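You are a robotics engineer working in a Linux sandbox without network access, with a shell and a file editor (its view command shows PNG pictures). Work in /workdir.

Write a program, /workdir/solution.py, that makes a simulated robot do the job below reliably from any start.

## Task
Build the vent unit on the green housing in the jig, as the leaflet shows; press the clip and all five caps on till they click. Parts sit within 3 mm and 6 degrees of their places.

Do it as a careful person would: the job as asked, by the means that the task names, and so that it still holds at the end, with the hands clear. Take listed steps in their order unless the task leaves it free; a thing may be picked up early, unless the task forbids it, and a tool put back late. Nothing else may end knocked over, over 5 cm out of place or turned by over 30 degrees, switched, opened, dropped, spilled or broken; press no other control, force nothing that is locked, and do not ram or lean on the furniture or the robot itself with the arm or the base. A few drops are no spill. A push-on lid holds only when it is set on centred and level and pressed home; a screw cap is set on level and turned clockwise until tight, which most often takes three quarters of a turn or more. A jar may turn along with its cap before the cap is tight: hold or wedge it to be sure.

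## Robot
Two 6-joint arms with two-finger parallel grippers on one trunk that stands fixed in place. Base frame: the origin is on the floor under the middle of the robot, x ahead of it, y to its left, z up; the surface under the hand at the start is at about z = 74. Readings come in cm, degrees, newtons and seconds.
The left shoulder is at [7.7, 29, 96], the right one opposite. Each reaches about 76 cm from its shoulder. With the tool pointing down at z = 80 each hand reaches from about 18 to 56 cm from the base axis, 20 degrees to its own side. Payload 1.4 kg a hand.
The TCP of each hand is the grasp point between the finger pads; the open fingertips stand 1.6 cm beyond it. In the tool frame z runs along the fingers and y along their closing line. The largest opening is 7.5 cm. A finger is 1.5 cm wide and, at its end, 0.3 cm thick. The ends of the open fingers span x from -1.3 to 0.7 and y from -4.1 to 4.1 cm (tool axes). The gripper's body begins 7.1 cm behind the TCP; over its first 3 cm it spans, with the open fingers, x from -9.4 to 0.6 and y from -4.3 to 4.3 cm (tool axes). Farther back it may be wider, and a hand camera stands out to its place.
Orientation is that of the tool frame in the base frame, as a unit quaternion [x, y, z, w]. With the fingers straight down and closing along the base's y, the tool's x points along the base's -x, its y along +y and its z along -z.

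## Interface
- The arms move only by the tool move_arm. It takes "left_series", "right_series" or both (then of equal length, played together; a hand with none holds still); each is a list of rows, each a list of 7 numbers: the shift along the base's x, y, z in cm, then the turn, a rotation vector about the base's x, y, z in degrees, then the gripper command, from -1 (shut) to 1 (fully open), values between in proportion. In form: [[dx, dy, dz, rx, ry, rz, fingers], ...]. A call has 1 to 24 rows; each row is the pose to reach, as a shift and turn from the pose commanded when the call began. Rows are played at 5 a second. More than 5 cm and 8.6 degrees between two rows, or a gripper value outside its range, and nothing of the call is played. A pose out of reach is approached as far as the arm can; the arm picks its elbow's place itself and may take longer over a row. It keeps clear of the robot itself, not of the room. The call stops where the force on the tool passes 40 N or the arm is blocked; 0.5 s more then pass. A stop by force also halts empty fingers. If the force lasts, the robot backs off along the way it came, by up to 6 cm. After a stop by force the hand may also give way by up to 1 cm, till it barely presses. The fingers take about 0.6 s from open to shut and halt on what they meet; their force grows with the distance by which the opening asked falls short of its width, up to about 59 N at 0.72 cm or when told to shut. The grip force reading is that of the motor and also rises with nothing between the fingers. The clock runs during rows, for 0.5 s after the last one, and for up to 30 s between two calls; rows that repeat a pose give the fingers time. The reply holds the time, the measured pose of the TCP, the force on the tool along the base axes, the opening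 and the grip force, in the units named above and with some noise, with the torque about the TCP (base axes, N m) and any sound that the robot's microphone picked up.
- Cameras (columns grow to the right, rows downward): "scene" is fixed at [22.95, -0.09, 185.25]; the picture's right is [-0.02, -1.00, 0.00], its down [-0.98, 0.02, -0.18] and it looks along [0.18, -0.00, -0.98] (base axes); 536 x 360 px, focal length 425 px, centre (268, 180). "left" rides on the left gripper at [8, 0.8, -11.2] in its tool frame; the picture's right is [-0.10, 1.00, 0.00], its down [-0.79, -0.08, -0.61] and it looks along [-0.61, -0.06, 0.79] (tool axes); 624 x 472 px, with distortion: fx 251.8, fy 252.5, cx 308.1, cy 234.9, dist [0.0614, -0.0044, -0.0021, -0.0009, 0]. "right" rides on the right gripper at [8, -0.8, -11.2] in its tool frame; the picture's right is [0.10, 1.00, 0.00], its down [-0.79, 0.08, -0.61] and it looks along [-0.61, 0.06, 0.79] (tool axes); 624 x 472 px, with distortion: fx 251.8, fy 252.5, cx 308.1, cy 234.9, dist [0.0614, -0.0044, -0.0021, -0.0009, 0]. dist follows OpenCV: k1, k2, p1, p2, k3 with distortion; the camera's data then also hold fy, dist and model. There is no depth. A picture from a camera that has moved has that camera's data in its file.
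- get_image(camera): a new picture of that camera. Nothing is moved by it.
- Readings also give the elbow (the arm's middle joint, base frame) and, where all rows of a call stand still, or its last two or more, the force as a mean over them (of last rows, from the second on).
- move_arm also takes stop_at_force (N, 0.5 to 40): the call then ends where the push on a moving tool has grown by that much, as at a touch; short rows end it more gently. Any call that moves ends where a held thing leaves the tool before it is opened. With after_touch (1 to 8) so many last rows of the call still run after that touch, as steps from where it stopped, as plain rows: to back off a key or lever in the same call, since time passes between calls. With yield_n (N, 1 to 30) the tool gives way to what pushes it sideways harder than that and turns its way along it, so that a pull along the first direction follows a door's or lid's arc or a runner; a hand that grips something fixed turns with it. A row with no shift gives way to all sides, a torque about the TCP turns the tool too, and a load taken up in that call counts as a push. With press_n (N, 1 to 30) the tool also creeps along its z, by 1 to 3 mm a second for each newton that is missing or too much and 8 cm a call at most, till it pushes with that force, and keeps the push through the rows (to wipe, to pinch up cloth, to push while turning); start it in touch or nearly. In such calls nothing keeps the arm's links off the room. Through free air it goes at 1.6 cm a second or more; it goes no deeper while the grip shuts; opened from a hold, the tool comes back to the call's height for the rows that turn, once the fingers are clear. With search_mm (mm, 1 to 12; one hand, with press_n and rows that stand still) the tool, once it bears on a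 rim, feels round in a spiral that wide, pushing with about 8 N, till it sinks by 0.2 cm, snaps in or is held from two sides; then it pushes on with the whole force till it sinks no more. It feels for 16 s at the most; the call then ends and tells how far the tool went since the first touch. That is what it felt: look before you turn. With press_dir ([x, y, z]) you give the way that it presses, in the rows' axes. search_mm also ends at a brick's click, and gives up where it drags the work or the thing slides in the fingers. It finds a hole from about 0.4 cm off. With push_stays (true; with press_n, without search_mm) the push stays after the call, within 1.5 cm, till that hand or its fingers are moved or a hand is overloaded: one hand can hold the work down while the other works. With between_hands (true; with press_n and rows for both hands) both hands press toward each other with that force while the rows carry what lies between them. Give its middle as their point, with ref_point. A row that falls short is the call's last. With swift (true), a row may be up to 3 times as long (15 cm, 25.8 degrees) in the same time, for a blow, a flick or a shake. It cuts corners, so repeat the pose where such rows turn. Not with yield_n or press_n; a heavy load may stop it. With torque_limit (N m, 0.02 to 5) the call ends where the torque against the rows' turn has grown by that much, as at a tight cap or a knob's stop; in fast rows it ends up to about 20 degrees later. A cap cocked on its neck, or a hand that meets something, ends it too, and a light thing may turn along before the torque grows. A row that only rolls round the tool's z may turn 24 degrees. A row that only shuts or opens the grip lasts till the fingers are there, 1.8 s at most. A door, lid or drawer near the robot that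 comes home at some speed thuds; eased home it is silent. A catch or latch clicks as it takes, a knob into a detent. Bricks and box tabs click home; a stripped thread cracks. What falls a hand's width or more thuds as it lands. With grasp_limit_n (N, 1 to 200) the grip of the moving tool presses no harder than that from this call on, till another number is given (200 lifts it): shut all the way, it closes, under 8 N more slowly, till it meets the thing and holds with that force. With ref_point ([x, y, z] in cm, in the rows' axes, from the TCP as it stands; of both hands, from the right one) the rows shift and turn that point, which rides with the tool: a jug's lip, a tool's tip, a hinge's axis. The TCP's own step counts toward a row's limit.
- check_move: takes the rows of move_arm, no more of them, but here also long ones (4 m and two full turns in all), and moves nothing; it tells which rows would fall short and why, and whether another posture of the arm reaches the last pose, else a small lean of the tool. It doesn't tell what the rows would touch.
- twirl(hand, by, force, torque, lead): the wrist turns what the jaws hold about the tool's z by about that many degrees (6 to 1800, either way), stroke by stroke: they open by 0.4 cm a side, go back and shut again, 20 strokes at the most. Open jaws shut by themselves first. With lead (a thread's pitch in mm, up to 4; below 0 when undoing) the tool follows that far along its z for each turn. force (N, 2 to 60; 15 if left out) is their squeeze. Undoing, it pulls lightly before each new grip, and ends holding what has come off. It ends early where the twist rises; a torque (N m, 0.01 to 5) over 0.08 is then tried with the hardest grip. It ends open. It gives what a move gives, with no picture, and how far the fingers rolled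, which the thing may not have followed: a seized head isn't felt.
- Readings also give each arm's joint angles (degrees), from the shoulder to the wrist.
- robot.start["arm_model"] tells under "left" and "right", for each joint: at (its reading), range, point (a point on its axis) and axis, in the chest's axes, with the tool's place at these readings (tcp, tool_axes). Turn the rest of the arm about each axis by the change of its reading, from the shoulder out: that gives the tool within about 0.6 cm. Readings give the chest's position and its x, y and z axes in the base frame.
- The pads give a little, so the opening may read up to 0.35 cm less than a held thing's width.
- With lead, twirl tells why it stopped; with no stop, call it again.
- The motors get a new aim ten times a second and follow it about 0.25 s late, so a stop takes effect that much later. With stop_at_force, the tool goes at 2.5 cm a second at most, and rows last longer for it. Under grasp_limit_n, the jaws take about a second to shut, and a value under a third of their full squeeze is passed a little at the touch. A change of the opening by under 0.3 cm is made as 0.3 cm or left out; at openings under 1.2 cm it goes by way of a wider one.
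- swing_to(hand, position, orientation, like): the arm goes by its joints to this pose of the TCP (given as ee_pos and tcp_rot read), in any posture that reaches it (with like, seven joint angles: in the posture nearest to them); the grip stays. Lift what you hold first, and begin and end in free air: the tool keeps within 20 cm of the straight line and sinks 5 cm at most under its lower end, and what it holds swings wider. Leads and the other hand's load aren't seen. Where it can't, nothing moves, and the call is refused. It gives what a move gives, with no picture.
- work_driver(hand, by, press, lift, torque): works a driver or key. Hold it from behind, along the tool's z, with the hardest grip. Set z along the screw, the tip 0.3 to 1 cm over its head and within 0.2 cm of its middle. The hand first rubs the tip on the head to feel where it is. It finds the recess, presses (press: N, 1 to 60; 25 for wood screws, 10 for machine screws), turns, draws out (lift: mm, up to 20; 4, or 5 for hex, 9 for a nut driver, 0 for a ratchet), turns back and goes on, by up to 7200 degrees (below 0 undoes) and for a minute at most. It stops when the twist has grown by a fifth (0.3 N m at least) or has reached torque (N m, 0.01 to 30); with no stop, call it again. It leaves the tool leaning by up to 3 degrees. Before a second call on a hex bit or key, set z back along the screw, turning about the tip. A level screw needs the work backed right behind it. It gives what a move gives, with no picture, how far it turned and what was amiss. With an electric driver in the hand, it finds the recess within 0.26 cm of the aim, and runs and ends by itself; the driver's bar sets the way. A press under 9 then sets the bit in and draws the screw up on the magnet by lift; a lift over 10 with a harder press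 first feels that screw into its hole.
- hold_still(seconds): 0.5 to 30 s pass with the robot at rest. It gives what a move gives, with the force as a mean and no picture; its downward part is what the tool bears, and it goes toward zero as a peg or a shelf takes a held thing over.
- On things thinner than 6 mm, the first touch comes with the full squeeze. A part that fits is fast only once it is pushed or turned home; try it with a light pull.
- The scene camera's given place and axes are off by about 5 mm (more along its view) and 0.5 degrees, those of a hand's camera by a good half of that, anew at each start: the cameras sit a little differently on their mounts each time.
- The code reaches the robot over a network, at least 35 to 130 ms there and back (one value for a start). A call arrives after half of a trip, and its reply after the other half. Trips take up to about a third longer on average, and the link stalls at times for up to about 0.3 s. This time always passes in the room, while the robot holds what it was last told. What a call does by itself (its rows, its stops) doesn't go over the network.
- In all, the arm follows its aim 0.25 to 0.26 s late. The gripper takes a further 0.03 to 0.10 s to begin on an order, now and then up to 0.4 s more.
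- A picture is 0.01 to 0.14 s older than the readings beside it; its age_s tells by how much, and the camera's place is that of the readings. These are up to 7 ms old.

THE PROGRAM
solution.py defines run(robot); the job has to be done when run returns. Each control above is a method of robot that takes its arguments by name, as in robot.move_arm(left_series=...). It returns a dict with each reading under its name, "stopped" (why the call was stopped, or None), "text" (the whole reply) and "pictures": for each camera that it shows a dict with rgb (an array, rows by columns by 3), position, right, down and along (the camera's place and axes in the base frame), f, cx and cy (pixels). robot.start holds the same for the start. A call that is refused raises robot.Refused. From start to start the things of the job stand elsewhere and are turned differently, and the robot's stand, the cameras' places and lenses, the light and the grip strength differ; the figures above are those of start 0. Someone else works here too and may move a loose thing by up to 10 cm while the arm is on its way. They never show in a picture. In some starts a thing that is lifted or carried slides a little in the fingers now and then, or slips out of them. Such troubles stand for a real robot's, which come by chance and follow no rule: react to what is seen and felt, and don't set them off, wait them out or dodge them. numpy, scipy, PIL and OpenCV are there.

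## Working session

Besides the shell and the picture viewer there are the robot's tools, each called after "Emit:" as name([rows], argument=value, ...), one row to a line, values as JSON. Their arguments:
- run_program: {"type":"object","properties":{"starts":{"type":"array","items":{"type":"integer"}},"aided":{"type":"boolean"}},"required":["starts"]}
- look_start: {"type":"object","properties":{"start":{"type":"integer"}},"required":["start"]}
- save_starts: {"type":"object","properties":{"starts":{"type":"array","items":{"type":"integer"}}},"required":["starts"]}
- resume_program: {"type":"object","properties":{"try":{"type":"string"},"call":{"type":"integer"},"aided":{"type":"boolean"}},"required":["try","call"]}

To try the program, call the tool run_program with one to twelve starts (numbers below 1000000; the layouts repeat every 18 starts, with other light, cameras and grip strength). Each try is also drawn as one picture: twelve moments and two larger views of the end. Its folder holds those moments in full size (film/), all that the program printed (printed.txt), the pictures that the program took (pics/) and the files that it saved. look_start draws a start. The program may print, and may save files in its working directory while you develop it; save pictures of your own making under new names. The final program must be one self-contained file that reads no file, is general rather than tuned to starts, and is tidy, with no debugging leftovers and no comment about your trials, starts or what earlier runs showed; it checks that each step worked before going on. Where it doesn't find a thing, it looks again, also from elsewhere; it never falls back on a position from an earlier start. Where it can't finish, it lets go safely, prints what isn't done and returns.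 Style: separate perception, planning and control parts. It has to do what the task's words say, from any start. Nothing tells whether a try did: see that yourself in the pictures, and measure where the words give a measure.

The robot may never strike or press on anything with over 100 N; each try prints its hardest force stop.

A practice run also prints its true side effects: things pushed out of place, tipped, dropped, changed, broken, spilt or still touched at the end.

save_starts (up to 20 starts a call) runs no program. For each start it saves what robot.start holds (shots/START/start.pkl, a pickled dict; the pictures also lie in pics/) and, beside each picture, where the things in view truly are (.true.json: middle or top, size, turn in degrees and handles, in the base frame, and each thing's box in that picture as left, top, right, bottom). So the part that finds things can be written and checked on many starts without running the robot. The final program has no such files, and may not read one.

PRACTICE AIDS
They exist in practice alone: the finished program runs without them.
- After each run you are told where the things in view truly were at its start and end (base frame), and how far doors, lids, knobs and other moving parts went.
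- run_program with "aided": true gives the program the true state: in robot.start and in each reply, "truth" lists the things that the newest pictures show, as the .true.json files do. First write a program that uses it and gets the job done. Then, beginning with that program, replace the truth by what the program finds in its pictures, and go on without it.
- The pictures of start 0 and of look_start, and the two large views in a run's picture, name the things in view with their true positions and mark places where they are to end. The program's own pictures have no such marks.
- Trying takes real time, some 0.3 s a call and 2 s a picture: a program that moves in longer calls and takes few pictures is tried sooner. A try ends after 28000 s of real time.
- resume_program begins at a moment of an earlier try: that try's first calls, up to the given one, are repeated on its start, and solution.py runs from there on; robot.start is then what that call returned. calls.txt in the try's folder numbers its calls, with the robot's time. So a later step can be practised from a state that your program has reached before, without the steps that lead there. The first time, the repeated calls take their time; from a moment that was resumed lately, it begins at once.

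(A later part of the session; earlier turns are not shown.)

```bash
cd /workdir && cat src/d_kinematics.py src/e_plan.py
```

```text
# ======================================================================================
# Planning: the arms' kinematics and their calibration
# ======================================================================================

# An elbow is kept bent by this much: near a straight one the force readings run wild.
LEAST_BEND = 15.0
TRUNK_CORNER = np.array([16.7, 49.0, 86.2])
HAND_CORNERS = np.vstack([block.corners for block in hand_shape(WIDEST).blocks + [CAMERA_BODY]])


class Chain:
    """An arm's joints as the robot describes them.  Works on rows of joint angles."""

    def __init__(self, start, side):
        model = start["arm_model"][side]
        ranges = np.array(model["range"], float)
        self.used = np.flatnonzero(ranges[:, 1] > ranges[:, 0])
        self.limits, self.home = ranges[self.used].T, np.array(model["at"])[self.used]
        chest = pose(start["chest position"], np.array(start["chest axes"]).T)
        self.points = apply(chest, np.array(model["point"])[self.used])
        self.axes = unit(np.array(model["axis"])[self.used] @ chest[:3, :3].T)
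        self.end = chest @ pose(model["tcp"], Rotation.from_matrix(np.array(model["tool_axes"]).T).as_matrix())
        self.cross = np.cross(np.eye(3), self.axes[:, None])
        upper, fore = np.diff(self.points[1:4], axis=0)
        self.straight = self.home[2] - np.degrees(np.arctan2(np.cross(upper, fore) @ self.axes[2], upper @ fore))

    def links(self, joints):
        """The tool's poses, and the points and axes of the joints."""
        angles = np.radians(np.reshape(joints, (-1, 6)) - self.home)[..., None, None]
        turns = np.eye(3) + np.sin(angles) * self.cross + (1 - np.cos(angles)) * (self.cross @ self.cross)
        steps = np.tile(np.eye(4), turns.shape[:2] + (1, 1))
        steps[..., :3, :3], steps[..., :3, 3] = turns, self.points - (turns @ self.points[..., None])[..., 0]
        for k in range(1, 6):
            steps[:, k] = steps[:, k - 1] @ steps[:, k]
        points = (steps[..., :3, :3] @ self.points[..., None])[..., 0] + steps[..., :3, 3]
        return steps[:, 5] @ self.end, points, (steps[..., :3, :3] @ self.axes[..., None])[..., 0]

    def forward(self, joints):
        return self.links(joints)[0].reshape(np.shape(joints)[:-1] + (4, 4))

    def refine(self, joints, tool):
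        """Coarse readings of the joints, made to agree with the reading of the tool's pose."""
        now, points, axes = (rows[0] for rows in self.links(joints))
        J = np.hstack([np.radians(np.cross(axes, now[:3, 3] - points)), axes])
        error = np.r_[(tool - now)[:3, 3], turn_of(tool @ inverse(now))]
        return joints + J @ np.linalg.solve(J.T @ J + np.diag([0.03] * 3 + [1.5] * 3), error)

    def solve(self, tools, seed=None, margin=0.0, offsets=0.0):
        """Joint angles that, with offsets added, come nearest to these poses, and by how far they miss them."""
        goals = np.reshape(tools, (-1, 4, 4))
        joints = np.tile(self.home if seed is None else seed, (len(goals), 1))
        if seed is None:
            wrist, aim = self.points[4] - self.points[0], apply(goals @ inverse(self.end), self.points[4]) - self.points[0]
            joints[:, 0] += self.axes[0, 2] * wrap(heading_of(aim) - heading_of(wrist))
        low, high = self.limits + [[margin], [-margin]]
        low[2] = max(low[2], self.straight + LEAST_BEND)
        misses, busy = np.zeros(len(goals)), np.arange(len(goals))
        for _ in range(30):
            now, points, axes = self.links(joints[busy] + offsets)
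            twist = Rotation.from_matrix(goals[busy, :3, :3] @ now[:, :3, :3].transpose(0, 2, 1)).as_rotvec()
            error = np.hstack([goals[busy, :3, 3] - now[:, :3, 3], 20 * twist])
            misses[busy] = np.linalg.norm(error, axis=1)
            J = np.concatenate([np.cross(axes, now[:, None, :3, 3] - points), 20 * axes], 2)
            damping = (0.01 + 0.3 * np.minimum(misses[busy], 10))[:, None, None] * np.eye(6)
            step = np.degrees(np.linalg.solve(J @ J.transpose(0, 2, 1) + damping, J @ error[..., None]))[..., 0]
            step *= 20 / np.maximum(np.abs(step).max(1, keepdims=True), 20)
            moved = np.clip(joints[busy] + step, low, high)
            going = np.abs(moved - joints[busy]).max(1) > 2e-3
            joints[busy], busy = moved, busy[going]
            if not len(busy):
                break
        return joints.reshape(np.shape(tools)[:-2] + (6,)), misses.reshape(np.shape(tools)[:-2])

    def slack(self, joints):
        """About how many degrees these joint angles keep from their limits, a straight elbow and the trunk."""
        room = np.minimum(joints - self.limits[0], self.limits[1] - joints).min(-1)
        tools = self.forward(joints)[..., :3, :]
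        gap = (np.abs(tools[..., :3] @ HAND_CORNERS.T + tools[..., 3:]) - TRUNK_CORNER[:, None]).max(-2).min(-1)
        return np.min([room, joints[..., 2] - self.straight - LEAST_BEND, 3 * gap], 0)


class Calibration:
    """Where a hand's camera truly is, in the jig's axes, at given joint readings; learnt from views of the jig."""

    # Spreads of the joints' offsets, of their sag, of the base's pose and of the camera's mount.
    SPREAD = np.r_[0.7, 1, 1, 3.5, 3, 3.5, 0.01, 0.7, 0.7, 0.7, 0.5, 0.2,
                   3, 3, 1, 0.2, 0.2, 2.5, 0.35, 0.35, 0.35, 0.35, 0.35, 0.35]
    SCATTER = np.square([0.06, 0.06, 0.06, 0.12, 0.12, 0.12])
    LEVERS = np.array([50, 50, 30, 15, 15, 5])

    def __init__(self, chain, base, mount):
        self.chain, self.base, self.mount = chain, base, mount
        self.errors = np.zeros(len(self.SPREAD))
        self.joints, self.cameras, self.weights = [], [], []

    def _bends(self, joints):
        tools, points, axes = self.chain.links(joints)
        weight = apply(tools, [-3.5, 0, -11])[:, None]
        return (np.cross(weight - points, -UP) * axes).sum(-1) / self.LEVERS

    def _cameras(self, joints, bends, errors):
        tools = self.chain.forward(joints + errors[:6] + errors[6:12] * bends)
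        return nudged(self.base, errors[12:18]) @ tools @ nudged(self.mount, errors[18:])

    def camera(self, joints):
        return self._cameras(joints, self._bends(joints)[0], self.errors)

    def solve(self, cameras, seed=None, margin=0.0):
        """The joint readings at which the camera has these poses, and by how far they miss them."""
        base, mount = nudged(self.base, self.errors[12:18]), nudged(self.mount, self.errors[18:])
        joints, misses = self.chain.solve(inverse(base) @ cameras @ inverse(mount), seed, margin, self.errors[:6])
        return joints - self.errors[6:12] * self._bends(joints).reshape(joints.shape), misses

    def learn(self, joints, camera, information):
        self.joints.append(joints)
        self.cameras.append(inverse(camera))
        covariance = np.linalg.inv(information) + np.diag(self.SCATTER)
        self.weights.append(np.linalg.cholesky(np.linalg.inv(covariance)).T)
        joints, backs, weights = np.array(self.joints), np.array(self.cameras), np.array(self.weights)
        bends = self._bends(joints)

        def misses(x):
            D = backs @ self._cameras(joints, bends, x)
            steps = np.hstack([D[:, :3, 3], Rotation.from_matrix(D[:, :3, :3]).as_rotvec(degrees=True)])
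            return (weights @ steps[..., None]).ravel()

        for scale in (30, 4) if len(joints) < 8 else (4,):
            self.errors = robust_fit(misses, scale ** 2, self.errors, information_of(*self.SPREAD), scale, 2)[0]


# ======================================================================================
# Planning: grasps, views and ways
# ======================================================================================

LEANS = (-14, 0, 7, 14, 21, 27, 32, 37, 42, 46, 50, 54)
TRAVEL = 8.0
MARGIN = 2.5

# The move of a part to a place; seat is None where that place is on the table.
Transfer = namedtuple("Transfer", "cost part arm grasp place seat")
cost_of = attrgetter("cost")


def hand_axes(yaw, lean):
    """The tool's axes when it points down, leant by so much toward a heading."""
    return turn([0, 0, yaw]) @ turn([0, -lean, 0]) @ np.diag([-1.0, 1.0, -1.0])


def grasp_of(kind, yaw, lean, along=0.0):
    """The tool's pose in the axes of the part that it holds."""
    axes = hand_axes(0, lean)
    pad = axes @ [0.6 * np.sin(np.radians(lean)) - 0.05, 0, TIP]
    lowest = min(axes[2] @ [x, 0, TIP] for x in FINGER_SECTIONS[0][1:3])
    return flat_pose([0, 0, 0], yaw) @ pose([along - pad[0], 0, kind.tips - lowest], axes)


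@lru_cache(maxsize=None)
def grasps_of(kind):
    """A row of grasps, all round the part, for each way of holding it; and what speaks against each row."""
    yaws, alongs = ((0, 180), (0, -1.5, -3)) if kind is FILTER else (range(0, 360, 10), (0,))
    ways = list(itertools.product(LEANS, alongs))
    grasps = np.array([[grasp_of(kind, yaw, lean, along) for yaw in yaws] for lean, along in ways])
    return grasps, np.array([(lean / 18) ** 2 + (along / 3) ** 2 for lean, along in ways])


@lru_cache(maxsize=None)
def hand_bounds(opening):
    """The planes that bound each piece of a hand, with room round its body and its camera, and all its corners."""
    blocks = hand_shape(opening).blocks + [CAMERA_BODY]
    planes = np.array([np.resize(b.planes, (8, 4)) - [0, 0, 0, 0.5 * (b.stuff == ANY)] for b in blocks], np.float32)
    return planes, np.vstack([b.corners for b in blocks])


class Obstacles:
    """Points on the things that a hand must not meet."""

    def __init__(self, bench, without=None):
        points = np.vstack([apply(T, shape.rows[:, :3]) for shape, T in bench.things(without)])
        points = points[np.unique((points / 0.35).round(), axis=0, return_index=True)[1]]
        points = points[points[:, 2] > 0.1]
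        self.points = np.vstack([points, bench.walls]).astype(np.float32)
        self.room = np.r_[np.zeros(len(points)), np.full(len(bench.walls), 2.0)]

    def clearance(self, tool, opening):
        """How far a hand stays from all things, and its camera from the table."""
        planes, _ = hand_bounds(opening)
        points = apply(inverse(tool), self.points).astype(np.float32)
        near = np.all((points > [-14, -11, -24]) & (points < [14, 11, 5]), axis=1)
        gaps = (planes[..., :3] @ points[near].T + planes[..., 3:]).max(1) - self.room[near]
        return min(gaps.min(initial=3.0), apply(tool, CAMERA_BODY.corners)[:, 2].min() - 0.2)


def effort(arm, tools, obstacles, opening):
    """How awkward each of these poses is for an arm; infinite where it can't have them."""
    flat = tools.reshape(-1, 4, 4)
    costs = np.full(len(flat), np.inf)
    outward = heading_of(flat[:, :3, 3] - arm.foot())
    twist = wrap(heading_of(-flat[:, :3, 0]) - outward)
    tried = np.flatnonzero(np.abs(twist) < 112)
    joints, misses = arm.solve(np.array([flat[tried], flat[tried] + pose(5 * UP) - np.eye(4)]), margin=MARGIN)
    slack, bends = arm.chain.slack(joints).min(0), joints[..., 2].min(0) - arm.chain.straight
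    for k, miss, room, bend in zip(tried, misses.max(0), slack, bends):
        gap = obstacles.clearance(flat[k], opening) if miss < 0.05 and room > 1.5 else 0
        if gap > 0.1:
            costs[k] = 4 / room + (32 / bend) ** 2 + 0.5 / min(gap, 1.5) + (twist[k] / 70) ** 2
    return costs.reshape(tools.shape[:-2])


def open_for(kind):
    """How wide the fingers are when they come to a part, and when they leave it."""
    return kind.width + 2.0, kind.width + 0.9


def pick_efforts(arm, kind, place, obstacles):
    return effort(arm, place @ grasps_of(kind)[0], obstacles, open_for(kind)[0])


def put_efforts(arm, kind, place, obstacles):
    return effort(arm, place @ grasps_of(kind)[0], obstacles, open_for(kind)[1])


def best_transfer(part, arm, picks, puts, target, seat=None):
    """The best grasp for taking a part and setting it on a target, turned in any way that looks the same."""
    grasps, drawbacks = grasps_of(part.kind)
    count = grasps.shape[1]
    steps = range(0, count, max(count * part.kind.period // 360, 1))
    costs = np.array([picks + np.roll(puts, -step, 1) for step in steps]) + drawbacks[:, None]
    step, way, yaw = np.unravel_index(costs.argmin(), costs.shape)
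    place = target @ flat_pose([0, 0, 0], steps[step] * 360 / count)
    return Transfer(costs.min(), part, arm, grasps[way, yaw], place, seat)


def approaches_to(seat):
    """Poses at which a part can be let go for a seat, and what speaks against each.

    A damper slides the last bit down its pin.  A filter may go in tilted, and then drops into its slot.
    """
    if seat.kind is DAMPER:
        return [(seat.pose, 0.0), (shifted(seat.pose, 0.5 * UP), 1.0), (shifted(seat.pose, UP), 1.5)]
    if seat.kind is not FILTER:
        return [(seat.pose, 0.0)]
    options = [(seat.pose, 0.0)]
    for tilt in (6, 10, 14, 18, 22, 26):
        sine, cosine = np.sin(np.radians(tilt)), np.cos(np.radians(tilt))
        depth = min((SLOT_WIDTH * cosine - FILTER.width * (1 - sine ** 2 / 2)) / sine, 1.6)
        options.append((seat.pose @ pose((seat.entry - FLOOR - depth) * UP, turn([tilt, 0, 0])), 1 + (tilt / 8) ** 2))
    return options


def spiral(radius, twist):
    """Small moves of a part round its place, by which it finds its pins."""
    shares = np.r_[0, np.linspace(0.4, 1, 19), 0.8, 0.5, 0.25, 0]
    angles = np.radians(60) * np.arange(len(shares))
    return [flat_pose(share * radius * np.array([np.cos(angle), np.sin(angle), 0]), share * twist * np.sin(0.7 * angle))
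            for share, angle in zip(shares, angles)]


def slot_strokes(end):
    """Moves of a filter whose one end (1 or -1) is dipped into its slot.

    That end is wiggled in and drawn to the slot's back, where the other end fits; then the filter is levelled.
    """
    moves = []
    for k in range(44):
        along = np.interp(k, (15, 28, 39, 43), (-0.25, 0.9, 0.9, 0))
        dip = np.interp(k, (31, 39), (4, 0))
        across = np.interp(k, (0, 14, 18, 39, 43), (0.25, 0.5, 0.35, 0.35, 0)) * np.sin(k * np.pi / 4)
        twist = np.interp(k, (15, 20, 39, 43), (0, 2, 2, 0)) * np.sin(k * np.pi / 3)
        moves.append(pose([end * along, across, 0], turn([0, end * dip, twist])))
    return moves


def searches_for(kind, toward_camera):
    """How a part is first held over its place, and the moves by which it then finds its way in."""
    if kind is FILTER:
        strokes = slot_strokes(np.sign(toward_camera[0]))
        return strokes[0], [strokes, spiral(0.7, 1.5)]
    return np.eye(4), [spiral(radius, 1.5 * bool(kind.period)) for radius in (0.45, 0.7)]


def swung(tool, shift):
    """The tool turned about the wrist, so that the fingertips move aside by about this much."""
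    axes = turn(np.degrees(np.cross(tool[:3, 2], shift) / 20)) @ tool[:3, :3]
    return pose(apply(tool, -20 * UP), axes) @ pose(20 * UP)


def free_spots(bench, part):
    """Places on the table, near the jig, where a part can be set down to be taken anew."""
    obstacles = Obstacles(bench, part).points
    spots = np.array([(x, y, 0) for x in range(-18, 7, 3) for y in range(-24, 25, 3)], float)
    room = np.linalg.norm(spots[:, None, :2] - obstacles[:, :2], axis=2).min(1) - part.kind.radius
    return [pose(spot) for spot in spots[room > 2.8] if bench.is_table(spot, part.kind.radius + 1.5)]


def plan_transfer(arms, bench, seat):
    """The next move for a seat: a part goes to it, or else to a spot from where that is easier; None if none can."""
    kind, parts = seat.kind, bench.loose_of(seat.kind)
    around = {part: Obstacles(bench, part) for part in parts}
    picks = {part: {arm: pick_efforts(arm, kind, part.pose, around[part]) for arm in arms} for part in parts}
    puts = [(arm, put_efforts(arm, kind, target, around[parts[0]]) + drawback, target)
            for arm in arms for target, drawback in approaches_to(seat)]

    def to_seat(part, picks):
        return min((best_transfer(part, arm, picks[arm], *put, seat) for arm, *put in puts), key=cost_of)

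    best = min((to_seat(part, picks[part]) for part in parts), key=cost_of)
    limit = best.cost - 1.5
    if best.cost > 5.5 and kind is not FILTER:
        part = min(parts, key=lambda part: min(costs.min() for costs in picks[part].values()))
        spots = sorted(free_spots(bench, part), key=lambda spot: sum(gap_between(spot, pose(a.foot())) ** 2 for a in arms))
        for spot in spots[:18:3]:
            there = {arm: pick_efforts(arm, kind, spot, around[part]) for arm in arms}
            first = min((best_transfer(part, arm, picks[part][arm], there[arm], spot) for arm in arms), key=cost_of)
            cost = 0.3 * first.cost + to_seat(part, there).cost
            if cost < limit:
                best, limit = first, cost
    return best if np.isfinite(best.cost) else None


def plan_view(arm, obstacles, point, distance, lean, twist=0.0):
    """Joint angles at which a hand's camera has a point in plain view under its fingers; None if there are none."""
    outward = heading_of(point - arm.foot())
    sight = unit([-0.3, 0, 1])
    options = itertools.product((0, 8, -8, 16, -16, 24, 32), (0, 4, 8), (twist, twist / 2, 0))
    for more_lean, farther, yaw in sorted(options, key=lambda o: abs(o[0]) + o[1] + abs(o[2] - twist)):
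        axes = hand_axes(outward + yaw, lean + more_lean)
        tool = pose(point - axes @ ((distance + farther) * sight + arm.mount[:3, 3]), axes)
        joints, miss = arm.solve(tool, margin=2 * MARGIN)
        reached = miss < 0.05 and arm.chain.slack(joints) > MARGIN
        if reached and lowest_point(tool, arm.opening) > TRAVEL and obstacles.clearance(tool, WIDEST) > 1.5:
            return joints
    return None


def lowest_point(tool, opening, load=None):
    """The height of the lowest point of a hand and of the part that it holds, whose pose is in the tool's axes."""
    points = hand_bounds(round(opening, 1))[1]
    if load is not None:
        points = np.vstack([points, apply(load.pose, load.kind.shape.rows[::3, :3])])
    return apply(tool, points)[:, 2].min()


def straight_way(arm, start, tool):
    """Joint angles along a straight line from where these joint angles hold the tool to another pose."""
    begin = arm.tool_at(start)
    step = step_between(begin, tool)
    count = int(np.linalg.norm(step[:3]) + np.linalg.norm(step[3:]) / 3) + 1
    return arm.solve(np.array([nudged(begin, step * k / count) for k in range(1, count + 1)]), start, 0.6)[0]


def plan_way(arm, obstacles, goal, load=None):
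    """Joint angles that lead up, across over everything, and down to the goal's joint angles."""
    ways = []
    for higher, back in ((0, 0), (2, 0), (2, 6), (6, 12), (12, 12)):
        ends = []
        for joints in (arm.joints, goal):
            tool = arm.tool_at(joints)
            rise = max(TRAVEL + higher - lowest_point(tool, arm.opening, load), 0)
            ends.append(np.vstack([joints, straight_way(arm, joints, shifted(tool, rise * UP))]))
        across = np.linspace(ends[0][-1], ends[1][-1], 13)[1:-1]
        tools = np.array([arm.tool_at(joints) for joints in across])
        for tool, share in zip(tools, np.sin(np.linspace(0, np.pi, 13)[1:-1])):
            tool[:3, 3] += back * share * unit((arm.foot() - tool[:3, 3]) * [1, 1, 0])
            tool[2, 3] += max(TRAVEL + higher - lowest_point(tool, arm.opening, load), 0)
        across = np.array([arm.solve(tool, seed, MARGIN)[0] for tool, seed in zip(tools, across)])
        gap = min(obstacles.clearance(arm.tool_at(joints), round(arm.opening, 1)) for joints in across)
        ways.append((gap, np.vstack([ends[0], across, ends[1][::-1]])))
        if gap > 0.5:
            break
    return max(ways, key=lambda way: way[0])[1]


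def timed(chain, way, pace):
    """Rows of joint angles along a way, evenly spaced, that set off and arrive gently."""
    tools = chain.forward(way)
    turns = Rotation.from_matrix(tools[1:, :3, :3] @ tools[:-1, :3, :3].transpose(0, 2, 1)).magnitude()
    lengths = np.max([np.abs(np.diff(way, axis=0)[:, :3]).max(1) / 4.5, np.abs(np.diff(way, axis=0)).max(1) / 7,
                      np.linalg.norm(np.diff(tools[:, :3, 3], axis=0), axis=1) / 3.8, np.degrees(turns) / 7], 0)
    marks = np.r_[0, np.cumsum(lengths + 1e-6)] / pace
    for count in itertools.count(1):
        speeds = np.minimum(1, np.minimum(np.arange(count) + 1, count - np.arange(count)) / 3)
        if speeds.sum() >= marks[-1]:
            break
    at = np.cumsum(speeds) / speeds.sum() * marks[-1]
    return np.stack([np.interp(at, marks, angles) for angles in way.T], 1)
```

```bash
cd /workdir && cat src/f_control.py
```

```text
# ======================================================================================
# Control
# ======================================================================================

# A part that gets this far beside its place is sliding off what should guide it.
ASTRAY = 0.6


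class Trouble(Exception):
    """A step has not worked."""


class Lost(Trouble):
    """A part isn't where it was believed to be: at this point."""

    def __init__(self, why, point):
        super().__init__(why)
        self.point = point


def heard_click(reply):
    return any(line.startswith("heard") and ("snap" in line or "click" in line) for line in reply["text"].splitlines())


class Arm:
    """One arm with its gripper and camera.  Its poses are in the jig's axes and are those of the true fingers."""

    LAG = np.array([0.15, 0.35, 0.2, 0.22, 0.2, 0.25])
    STIFFNESS = np.array([80, 80, 80, 10, 10, 10])
    DRAG = 0.5
    MOST_ROWS = 24

    def __init__(self, robot, side):
        self.robot, self.side = robot, side
        self.chain = Chain(robot.start, side)
        self._read(robot.start)
        self.aim, self.grip, self.load = self.joints, 1.0, None
        self.first_picture = Picture(robot.start["pictures"][side])
        given = inverse(self.chain.forward(self.joints)) @ self.first_picture.given
        self.mount = find_mount(self.first_picture, given, self.opening)[0]
        self.calibration, self.correction = None, np.eye(4)
        self.drag, self.clicked = self.DRAG, False
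        self.relax()

    def _read(self, reply):
        tool = pose(reply[self.side + "_ee_pos"], Rotation.from_quat(reply[self.side + "_tcp_rot"]).as_matrix())
        self.joints = self.chain.refine(np.array(reply[self.side + "_joint angles"])[self.chain.used], tool)
        self.opening = max(reply[self.side + "_gripper_width"], 0.0)

    def foot(self):
        return apply(self.calibration.base, self.chain.points[0])

    def camera_at(self, joints):
        return self.correction @ self.calibration.camera(joints)

    def tool_at(self, joints):
        return self.camera_at(joints) @ inverse(self.mount)

    def tool(self):
        return self.tool_at(self.joints)

    def solve(self, tools, seed=None, margin=0.0):
        return self.calibration.solve(inverse(self.correction) @ tools @ self.mount, seed, margin)

    def hand(self):
        """The hand and its load, in the camera's axes."""
        things = [(hand_shape(self.opening), np.eye(4))] + ([] if self.load is None else [self.load.thing()])
        return seen_from(self.mount, things)

    def holds(self, kind):
        return -0.35 < self.opening - kind.width < 0.2

    def look(self):
        picture = Picture(self.robot.get_image(camera=self.side)["pictures"][self.side])
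        return View(picture, self.camera_at(self.joints), self.hand())

    def learn(self, camera, information):
        """Takes in where the camera has been seen to be."""
        self.calibration.learn(self.joints, camera, information)
        self.correction = camera @ inverse(self.calibration.camera(self.joints))

    def relax(self):
        """Aims at where the arm is.  That ends any push, and makes the aim known again."""
        self.aim = self.joints
        tool, like = self.chain.forward(self.aim), np.zeros(7)
        like[self.chain.used] = self.aim
        try:
            self._read(self.robot.swing_to(hand=self.side, position=tool[:3, 3].tolist(), like=like.tolist(),
                                           orientation=Rotation.from_matrix(tool[:3, :3]).as_quat().tolist()))
        except self.robot.Refused:
            pass

    def play(self, rows, **options):
        """Plays rows of joint angles in one call."""
        begin = self.chain.forward(self.aim)
        series = [[float(v) for v in (*(tool - begin)[:3, 3], *turn_of(tool @ inverse(begin)), self.grip)]
                  for tool in self.chain.forward(np.array(rows))]
        reply = self.robot.move_arm(**{self.side + "_series": series}, **options)
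        self._read(reply)
        self.aim = rows[-1]
        self.clicked |= heard_click(reply)
        if reply["stopped"] or "out of reach" in reply["text"]:
            self.relax()
            self._read(self.robot.hold_still(seconds=1))
        if self.load and not self.holds(self.load.kind):
            load, self.load = self.load, None
            raise Lost("the %s has slipped out of the fingers" % load.kind.name, (self.tool() @ load.pose)[:3, 3])
        return reply

    def play_all(self, rows):
        for some in np.array_split(rows, -(-len(rows) // self.MOST_ROWS)):
            stopped = self.play(some)["stopped"]
            if stopped:
                raise Trouble("the %s arm was stopped: %s" % (self.side, stopped))

    def follow(self, way, pace=1.0):
        """Moves along a way of joint angles, aiming a little beyond its end to make up for friction."""
        rows = timed(self.chain, np.vstack([self.aim, way]), pace)
        heading = np.clip((rows[-1] - np.vstack([self.joints, rows])[-min(4, len(rows) + 1)]) / 0.3, -1, 1)
        self.play_all(np.vstack([rows[:-1], [rows[-1] + self.LAG * heading] * 2, rows[-1:]]))
        if np.abs(self.joints - self.aim).max() > 1.2:
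            self._read(self.robot.hold_still(seconds=1))

    def travel(self, obstacles, goal):
        """Goes up, across and down to these joint angles."""
        way = plan_way(self, obstacles, goal, self.load)
        self.correction, self.drag = np.eye(4), self.DRAG
        self.follow(way)

    def move_to(self, tool, pace=0.35):
        self.follow(straight_way(self, self.aim, tool), pace)

    def lower(self, tool, point, step, tolerance=np.inf, steering=0.5, patience=0.9):
        """Feels its way down to a pose in steps, keeping a point of the tool over its place.

        Tells whether it got there.  It gives up, resting on what is in the way, when the aim has run ahead of the
        tool by patience more than it needs to in free air.
        """
        aim, goal = self.tool_at(self.aim), apply(tool, point)
        miss, waits = apply(self.tool(), point) - goal, 0
        while True:
            down = np.clip(miss[2], 0.15, step) if miss[2] > 0.08 else min(miss[2] + 0.2, 0)
            waits += down <= 0
            if waits > 3 or (down == 0 and np.linalg.norm(miss[:2]) < tolerance):
                return True
            twist = wrap(heading_of(self.tool()[:3, 1]) - heading_of(tool[:3, 1]))
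            place = apply(aim, point) - np.r_[steering * miss[:2], down]
            aim = flat_pose(place, -steering * twist) @ pose([0, 0, 0], aim[:3, :3]) @ pose(-point)
            rows = np.linspace(self.aim, self.solve(aim, self.aim, 0.3)[0], 2 + int(abs(down) / 0.4))[1:]
            stopped = self.play(rows)["stopped"]
            before, miss = miss, apply(self.tool(), point) - goal
            lead = (apply(self.tool(), point) - place)[2]
            if (before - miss)[2] > 0.7 * down > 0:
                self.drag = np.clip(lead, 0.3, 1.2)
            if stopped or lead > self.drag + patience or (not steering and np.linalg.norm(miss[:2]) > ASTRAY):
                return False

    def bearing(self, point, force):
        """By how much the soft joints have to be aimed off to push a point of the tool straight down with a force."""
        heights = np.array([apply(self.tool_at(self.joints + 0.1 * axis), point)[2] for axis in np.eye(6)])
        levers = (heights - apply(self.tool(), point)[2]) / 100 / np.radians(0.1)
        return -np.degrees(force * levers / self.STIFFNESS)

    def rub(self, tools, point):
        """Bears down lightly with a point of the tool and moves along these poses, at the height where it rests."""
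        def resting(tools):
            height = apply(self.tool(), point)[2]
            return self.solve(np.array([shifted(T, (height - apply(T, point)[2]) * UP) for T in tools]), self.joints, 0.3)[0]

        self.play_all(resting(tools) + self.bearing(point, 2.5))
        self.play(np.linspace(self.aim, resting(tools[-1:])[0], 3)[1:])

    def press(self, point, forces):
        """Pushes a point of the tool straight down, harder and harder, till it clicks or begins to slide aside."""
        rest, start = self.joints, apply(self.tool(), point)
        for force in forces:
            reply = self.play(np.linspace(self.aim, rest + self.bearing(point, force), 4)[1:])
            slid = np.linalg.norm((apply(self.tool(), point) - start)[:2])
            note('    push', force, self.clicked, apply(self.tool(), point) - start, np.array(reply[self.side + '_contact_force']))  #dev
            if self.clicked or reply["stopped"] or slid > 0.4 + 0.03 * force:
                break
        self.play(np.linspace(self.aim, rest, 7)[1:])

    def ask_opening(self, opening):
        """The fingers go to this opening with the next move."""
        self.grip = float(np.clip(2 * opening / WIDEST - 1, -1, 1))

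    def set_opening(self, opening, **options):
        self.ask_opening(opening)
        self.play([self.aim] * 3, **options)
```

```bash
cd /workdir && cat src/g_job.py
```

```text
# ======================================================================================
# The job
# ======================================================================================

# Views of the jig for calibration: distance, lean and twist.
JIG_VIEWS = ((36, 10, 0), (28, 25, 30), (24, 0, -30), (21, 20, 0))
# Points that an arm looks at to find the parts: ahead of its foot, and toward the other arm.
TABLE_VIEWS = ((56, 18), (54, -8), (30, -10), (27, 20))
# How far an arm gives, unseen by its readings, at a light touch.
GIVE = 0.03
# Pushes, in newtons, with which a part is pressed on.
PUSHES = (7, 12, 16, 20, 25, 30, 35)
# By how much the goes at a seat aim beside it: along the hand's heading, and across.
SHIFTS = ((0, 0), (0, 0), (0.13, 0), (-0.13, 0), (0, 0.13), (0, -0.13))


class Stuck(Exception):
    """The job can't be finished."""


class Job:
    """Finds the things, and fits the parts one after the other."""

    def __init__(self, robot):
        self.robot, self.bench = robot, Bench()
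        self.arms = [Arm(robot, side) for side in ("left", "right")]
        scene = Picture(robot.start["pictures"]["scene"])
        jig = guess_jig(View(scene, scene.given, []),
                        [View(arm.first_picture, arm.first_picture.given, arm.hand()) for arm in self.arms])
        for arm in self.arms:
            arm.calibration = Calibration(arm.chain, inverse(jig), arm.mount)
        self.active = None

    # ---- Getting about

    def beside(self, arm, ahead, inward, height=0.0):
        """A point given from an arm's foot: ahead, and toward the other arm."""
        foot = arm.chain.points[0]
        point = apply(arm.calibration.base, [foot[0] + ahead, foot[1] - np.sign(foot[1]) * inward, foot[2]])
        return np.r_[point[:2], height]

    def park(self, arm):
        place = self.beside(arm, 22, -6, 24)
        tool = pose(place, hand_axes(heading_of(place - arm.foot()), 0))
        arm.travel(Obstacles(self.bench), arm.solve(tool, margin=MARGIN)[0])

    def send(self, arm, joints, without=None):
        """Takes an arm somewhere, once the other is out of its way."""
        for other in self.arms:
            if other is not arm and self.active is not arm:
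                self.park(other)
        self.active = arm
        arm.travel(Obstacles(self.bench, without), joints)

    def view_of(self, arm, point, distance, lean, twist=0.0):
        joints = plan_view(arm, Obstacles(self.bench), point, distance, lean, twist)
        if joints is None:
            return None
        self.send(arm, joints)
        return arm.look()

    # ---- Finding the things

    def anchor(self, arm, view, doubt):
        """Corrects a view's camera, and the arm's calibration, by the jig in it.  Tells whether that worked."""
        fit = find_camera(view, self.bench, doubt)
        if fit.support < (0.5 if doubt > 2 else 0.3) or len(fit.edges.points) < 60:
            return False
        view.camera = fit.pose
        arm.learn(fit.pose, fit.information)
        return True

    def calibrate(self, arm):
        views = []
        for distance, lean, twist in JIG_VIEWS * 2:
            view = self.view_of(arm, 2 * UP, distance, lean, twist)
            if view is None:
                continue
            if self.anchor(arm, view, 5 if views else 10):
                views.append(view)
            elif not views:
                place, score = match_marks(view, JIG_MARKS, 90)
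                if score > 0.35:
                    arm.calibration.base = inverse(place) @ arm.calibration.base
            if len(views) == len(JIG_VIEWS):
                return views
        raise Trouble("the %s hand's camera can't make out the jig" % arm.side)

    def take_stock(self, views):
        """Adds to the bench what these views show of the things that are lacking."""
        bench = self.bench
        if bench.rack is None:
            found = [rack for rack in (find_rack(view, bench) for view in views) if rack]
            bench.rack = max(found, key=lambda rack: rack[1])[0] if found else None
        sightings = [part for kind in bench.missing() for view in views for part in find_parts(view, kind, bench)]
        bench.loose += merge_sightings(sightings, bench.loose + bench.fitted)

    def table_spots(self, arm, distance):
        return [(arm, self.beside(arm, ahead, inward), distance, 25 if ahead > 40 else 0) for ahead, inward in TABLE_VIEWS]

    def survey(self):
        views = []
        for arm in self.arms[::-1]:
            views += self.calibrate(arm)
            views += filter(None, (self.view_of(*spot) for spot in self.table_spots(arm, 38)))
        self.bench.walls, self.bench.off_table = find_walls(views), find_off_table(views)
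        self.take_stock(views)

    def search(self, kind, point=None):
        """Looks for one more part of a kind: round a point, then all over the table, and then from nearer by."""
        known = len(self.bench.loose_of(kind))
        spots = [] if point is None else [(self.active, point * [1, 1, 0], *view) for view in ((30, 0), (40, 15))]
        spots += [spot for distance in (38, 27) for arm in self.arms for spot in self.table_spots(arm, distance)]
        for view in filter(None, (self.view_of(*spot) for spot in spots)):
            self.take_stock([view])
            if len(self.bench.loose_of(kind)) > known:
                return True
        return False

    # ---- Taking a part

    def forget(self, part, why):
        self.bench.loose.remove(part)
        return Lost(why % part.kind.name, part.pose[:3, 3])

    def measure(self, arm, part, spread, height_spread, reach):
        """Refines the pose of a loose part from a new picture.  Tells whether it is to be seen."""
        prior = information_of(spread, spread, height_spread, 0.3, 0.3, 3)
        fit = arm.look().fit(part.kind.shape, part.pose, prior, self.bench.things(part), reach)
        note('  measure %.2f/%.2f' % (fit.support, fit.score), (fit.pose - part.pose)[:3, 3])  #dev
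        if fit.score > 0.55:
            part.pose = flat_pose(fit.pose[:3, 3], yaw_of(fit.pose if part.kind.period else part.pose))
        return fit.score > 0.55

    def feel_table(self, arm, part, grasp):
        """Touches the table with the fingers on both sides of a part, and tells at what height they meet it."""
        touched = not arm.lower(shifted(part.pose @ grasp, -(part.kind.tips + 1.5) * UP), TIP * UP, 0.4)
        height = lowest_point(arm.tool(), arm.opening) + GIVE
        note('  table', touched, height)  #dev
        if not touched or abs(height) > 0.9:
            raise self.forget(part, "the fingers didn't come down beside the %s")
        return height

    def take(self, arm, part, grasp):
        kind = part.kind
        arm.ask_opening(open_for(kind)[0])
        self.send(arm, arm.solve(shifted(part.pose @ grasp, 6 * UP), margin=MARGIN)[0])
        if not self.measure(arm, part, 0.8, 0.25, 16):
            raise self.forget(part, "the %s isn't where it was")
        sight = (part.pose - arm.camera_at(arm.joints))[:3, 3]
        arm.move_to(shifted(part.pose @ grasp, (1.6 - kind.tips if kind.small else 0.7) * UP), 0.5)
        if kind.small:
            part.pose = shifted(part.pose, sight * (self.feel_table(arm, part, grasp) - part.pose[2, 3]) / sight[2])
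            arm.move_to(shifted(part.pose @ grasp, 0.1 * UP))
        self.measure(arm, part, 0.2 if kind.small else 0.3, 0.1 if kind.small else 0.15, 8)
        arm.lower(part.pose @ grasp, TIP * UP, 0.3, 0.15)
        error = (arm.tool() - part.pose @ grasp)[:3, 3]  #dev
        arm.set_opening(0, grasp_limit_n=kind.squeeze)
        held = inverse(arm.tool()) @ part.pose
        note('  take', arm.side, 'lean %.0f' % (180 - tilt_of(grasp)), 'err', error, (arm.tool() - part.pose @ grasp)[:3, 3], 'open', arm.opening)  #dev
        if not arm.holds(kind):
            arm.set_opening(open_for(kind)[0])
            raise self.forget(part, "the fingers have missed the %s")
        axis = apply(held, (kind.tips + 0.4) * UP)
        self.bench.loose.remove(part)
        arm.load = Load(kind, shifted(held, [0, -axis[1], 0]), part.pose)

    def let_go(self, arm):
        """Opens the fingers and lifts them off the part.  A filter that leans is first pushed upright."""
        arm.relax()
        load, arm.load = arm.load, None
        arm.set_opening(open_for(load.kind)[1])
        leaning = (arm.tool() @ load.pose)[:3, 2] * [1, 1, 0]
        if load.kind is FILTER and np.linalg.norm(leaning) > 0.08:
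            arm.move_to(swung(arm.tool(), -0.6 * unit(leaning) - 1.7 * leaning), 0.15)
        arm.move_to(shifted(arm.tool(), 4 * UP))

    def set_down(self, arm, place):
        load = arm.load
        tool = place @ inverse(load.pose if load.kind is FILTER else load.taken)
        self.send(arm, arm.solve(shifted(tool, 2.5 * UP), margin=1)[0])
        arm.lower(shifted(tool, -1.2 * UP), load.pose[:3, 3], 0.4)
        self.bench.loose.append(Part(load.kind, level(arm.tool() @ load.pose, place[2, 3])))
        self.let_go(arm)

    # ---- Fitting a part

    def sight(self, arm):
        """Finds the unit and the held part in one picture."""
        view = arm.look()
        before = arm.tool() @ arm.load.pose  #dev
        fit = find_load(view, arm.mount, arm.load, self.bench)
        if max(fit.score, fit.support) > 0.5 and fit.score > 0.35:
            arm.load.move_hinge(fit.pose)
            view = View(view.picture, view.camera, arm.hand())
        middle = arm.tool() @ arm.load.pose  #dev
        ok = self.anchor(arm, view, 1)
        note('  load %.2f/%.2f' % (fit.support, fit.score), len(fit.edges.points), arm.load.slip, 'moved', (middle - before)[:3, 3], 'anchor', ok, (arm.tool() @ arm.load.pose - middle)[:3, 3])  #dev

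    def correct_by_touch(self, arm, height, leeway):
        """The held part rests on something this high, or has sunk in by up to leeway.

        That tells how far it is along the camera's line of sight.
        """
        self.sight(arm)
        tool, load = arm.tool(), arm.load
        sight = unit((tool @ (load.pose - arm.mount))[:3, 3])
        error = height - (tool @ load.pose)[2, 3]
        note('  touch error', error, error / sight[2])  #dev
        if error < leeway and abs(error / sight[2]) < 1.1:
            load.taken, load.doubt = shifted(load.pose, tool[:3, :3].T @ sight * error / sight[2]), 0.1
            load.move_hinge(load.hinge)

    def is_in(self, arm, place):
        """Whether the held part has got down to its place; a large one has to be seen to be down all round."""
        load = arm.load
        miss = (arm.tool() @ load.pose - place)[:3, 3]
        if miss[2] > 0.35 or np.linalg.norm(miss[:2]) > ASTRAY:
            return False
        if load.kind.small:
            return True
        self.sight(arm)
        rim = load.kind.shape.high * [(1, 0, 0), (-1, 0, 0), (0, 1, 0), (0, -1, 0)]
        note('  rim', (apply(arm.tool() @ load.pose, rim) - apply(place, rim))[:, 2])  #dev
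        return (apply(arm.tool() @ load.pose, rim) - apply(place, rim))[:, 2].max() < 0.5

    def insert(self, arm, seat, place):
        """One go at putting the held part on its seat.  Tells whether it has got there."""
        load, bottom = arm.load, place[2, 3]
        first, searches = searches_for(load.kind, apply(inverse(place), arm.camera_at(arm.joints)[:3, 3]))
        mouth = seat.entry + load.kind.radius * abs(first[2, 0])

        def at(height, move=first):
            return shifted(place, (height - bottom) * UP) @ move @ inverse(load.pose)

        def lower(height, step, move=first, **how):
            return arm.lower(at(height, move), load.pose[:3, 3], step, **how)

        def miss():
            return (arm.tool() @ load.pose - place)[:3, 3]

        def where():  #dev
            P = arm.tool() @ load.pose  #dev
            return np.r_[(P - place)[:2, 3], P[2, 3], turn_of(P @ inverse(place))]  #dev

        arm.move_to(at(seat.entry + 2.0))
        lower(mouth + 0.7, 0.45)
        self.sight(arm)
        if load.kind is not FILTER and tilt_of(inverse(load.pose) @ load.taken) > 12:
            raise Trouble("the %s has turned in the fingers" % load.kind.name)
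        free = lower(mouth + 0.25, 0.15, tolerance=0.06, patience=0.45)
        note('  gate', free, where())  #dev
        for count, moves in enumerate([[first]] + searches):
            if count:
                if load.kind.small:
                    self.correct_by_touch(arm, seat.entry, 0.4 * (count - 1))
                arm.rub([at(bottom, move) for move in moves], load.pose[:3, 3])
                note('  stir', where())  #dev
            if lower(seat.entry - 0.7, 0.3, moves[-1], steering=0, patience=0.45):
                lower(bottom - (0 if load.kind is DAMPER else 0.6), 0.5, moves[-1], steering=0)
            note('  down', where(), arm.drag)  #dev
            if load.kind.clicks and not arm.clicked and miss()[2] < 0.6:
                arm.press(load.pose[:3, 3], PUSHES)
                note('  press', arm.clicked, where(), arm.opening)  #dev
            if arm.clicked if load.kind.clicks else (count or load.kind is not FILTER) and self.is_in(arm, place):
                return True
            if np.linalg.norm(miss()[:2]) > ASTRAY + 0.3:
                break
        return False

    def put(self, arm, seat, place):
        above = place @ pose((seat.entry + 2.0 - place[2, 3]) * UP)
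        self.send(arm, arm.solve(above @ inverse(arm.load.pose), margin=1)[0])
        self.sight(arm)
        arm.clicked = False
        ahead = turn([0, 0, heading_of(arm.tool()[:3, 1]) - 90])
        if not any(self.insert(arm, seat, shifted(place, ahead @ [*shift, 0])) for shift in SHIFTS):
            raise Trouble("the %s won't go on" % seat.kind.name)
        self.sight(arm)  #dev
        note('  seated: in-hand error', (arm.tool() @ arm.load.pose - place)[:3, 3], 'camera at', (arm.camera_at(arm.joints) - place)[:3, 3])  #dev
        self.let_go(arm)

    def confirm(self, arm, part):
        """Looks whether a fitted part sits on its place: from where the hand is, and then from elsewhere."""
        views = [(arm, 0)] + [(viewer, twist) for viewer in sorted(self.arms, key=lambda other: other is not arm)
                              for twist in (35, -35)]
        for viewer, twist in views:
            view = self.view_of(viewer, part.pose[:3, 3], 22, 15, twist) if twist else arm.look()
            if view:
                self.anchor(viewer, view, 2 if twist else 1)
                if sits_well(view, part, self.bench):
                    return
        self.bench.fitted.remove(part)
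        why = "the %s doesn't sit on its place" % part.kind.name
        raise Trouble(why) if self.search(part.kind, part.pose[:3, 3]) else Stuck(why)

    def advance(self, seat):
        """Makes one move for a seat.  Tells whether that has filled it."""
        kind = seat.kind
        if not self.bench.loose_of(kind) and not self.search(kind):
            raise Stuck("no %s is to be found" % kind.name)
        transfer = plan_transfer(self.arms, self.bench, seat)
        if transfer is None:
            raise Stuck("no arm reaches the %s and its place" % kind.name)
        note(kind.name, 'cost %.1f' % transfer.cost, transfer.part.pose[:2, 3], '->', transfer.place[:3, 3], 'tilt %.0f' % tilt_of(transfer.place))  #dev
        arm = transfer.arm
        self.take(arm, transfer.part, transfer.grasp)
        if not transfer.seat:
            self.set_down(arm, transfer.place)
            return False
        self.put(arm, seat, transfer.place)
        self.bench.fitted.append(Part(kind, seat.pose))
        if not kind.clicks:
            self.confirm(arm, self.bench.fitted[-1])
        return True

    def free_hand(self):
        """Lifts the hand at work clear, and sets down what it still holds."""
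        arm = self.active
        arm.move_to(shifted(arm.tool(), 3 * UP))
        if arm.load:
            self.set_down(arm, arm.load.origin)

    def fill(self, seat):
        """Brings a part to a seat, and begins anew where a step doesn't work."""
        for _ in range(8):
            try:
                if self.advance(seat):
                    return
            except Trouble as trouble:
                print("Beginning this step anew:", trouble)
                note('  TROUBLE', trouble)  #dev
                self.free_hand()
                if isinstance(trouble, Lost):
                    self.search(seat.kind, trouble.point)
        raise Stuck("the %s can't be fitted" % seat.kind.name)

    def withdraw(self):
        """Leaves the work with empty hands, well clear of it."""
        if self.active is not None:
            with suppress(Trouble, self.robot.Refused):
                if self.active.load:
                    self.free_hand()
            with suppress(Trouble, self.robot.Refused):
                self.park(self.active)


def run(robot):
    job = Job(robot)
    try:
        job.survey()
        for seat in SEATS:
            job.fill(seat)
    except (Stuck, Trouble, robot.Refused) as why:
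        print("Stopping:", why)
    job.withdraw()
    left = [seat.kind.name for seat in SEATS[len(job.bench.fitted):]]
    print("Not fitted: " + ", ".join(left) if left else "The vent unit is built; the clip and all five caps clicked.")
```

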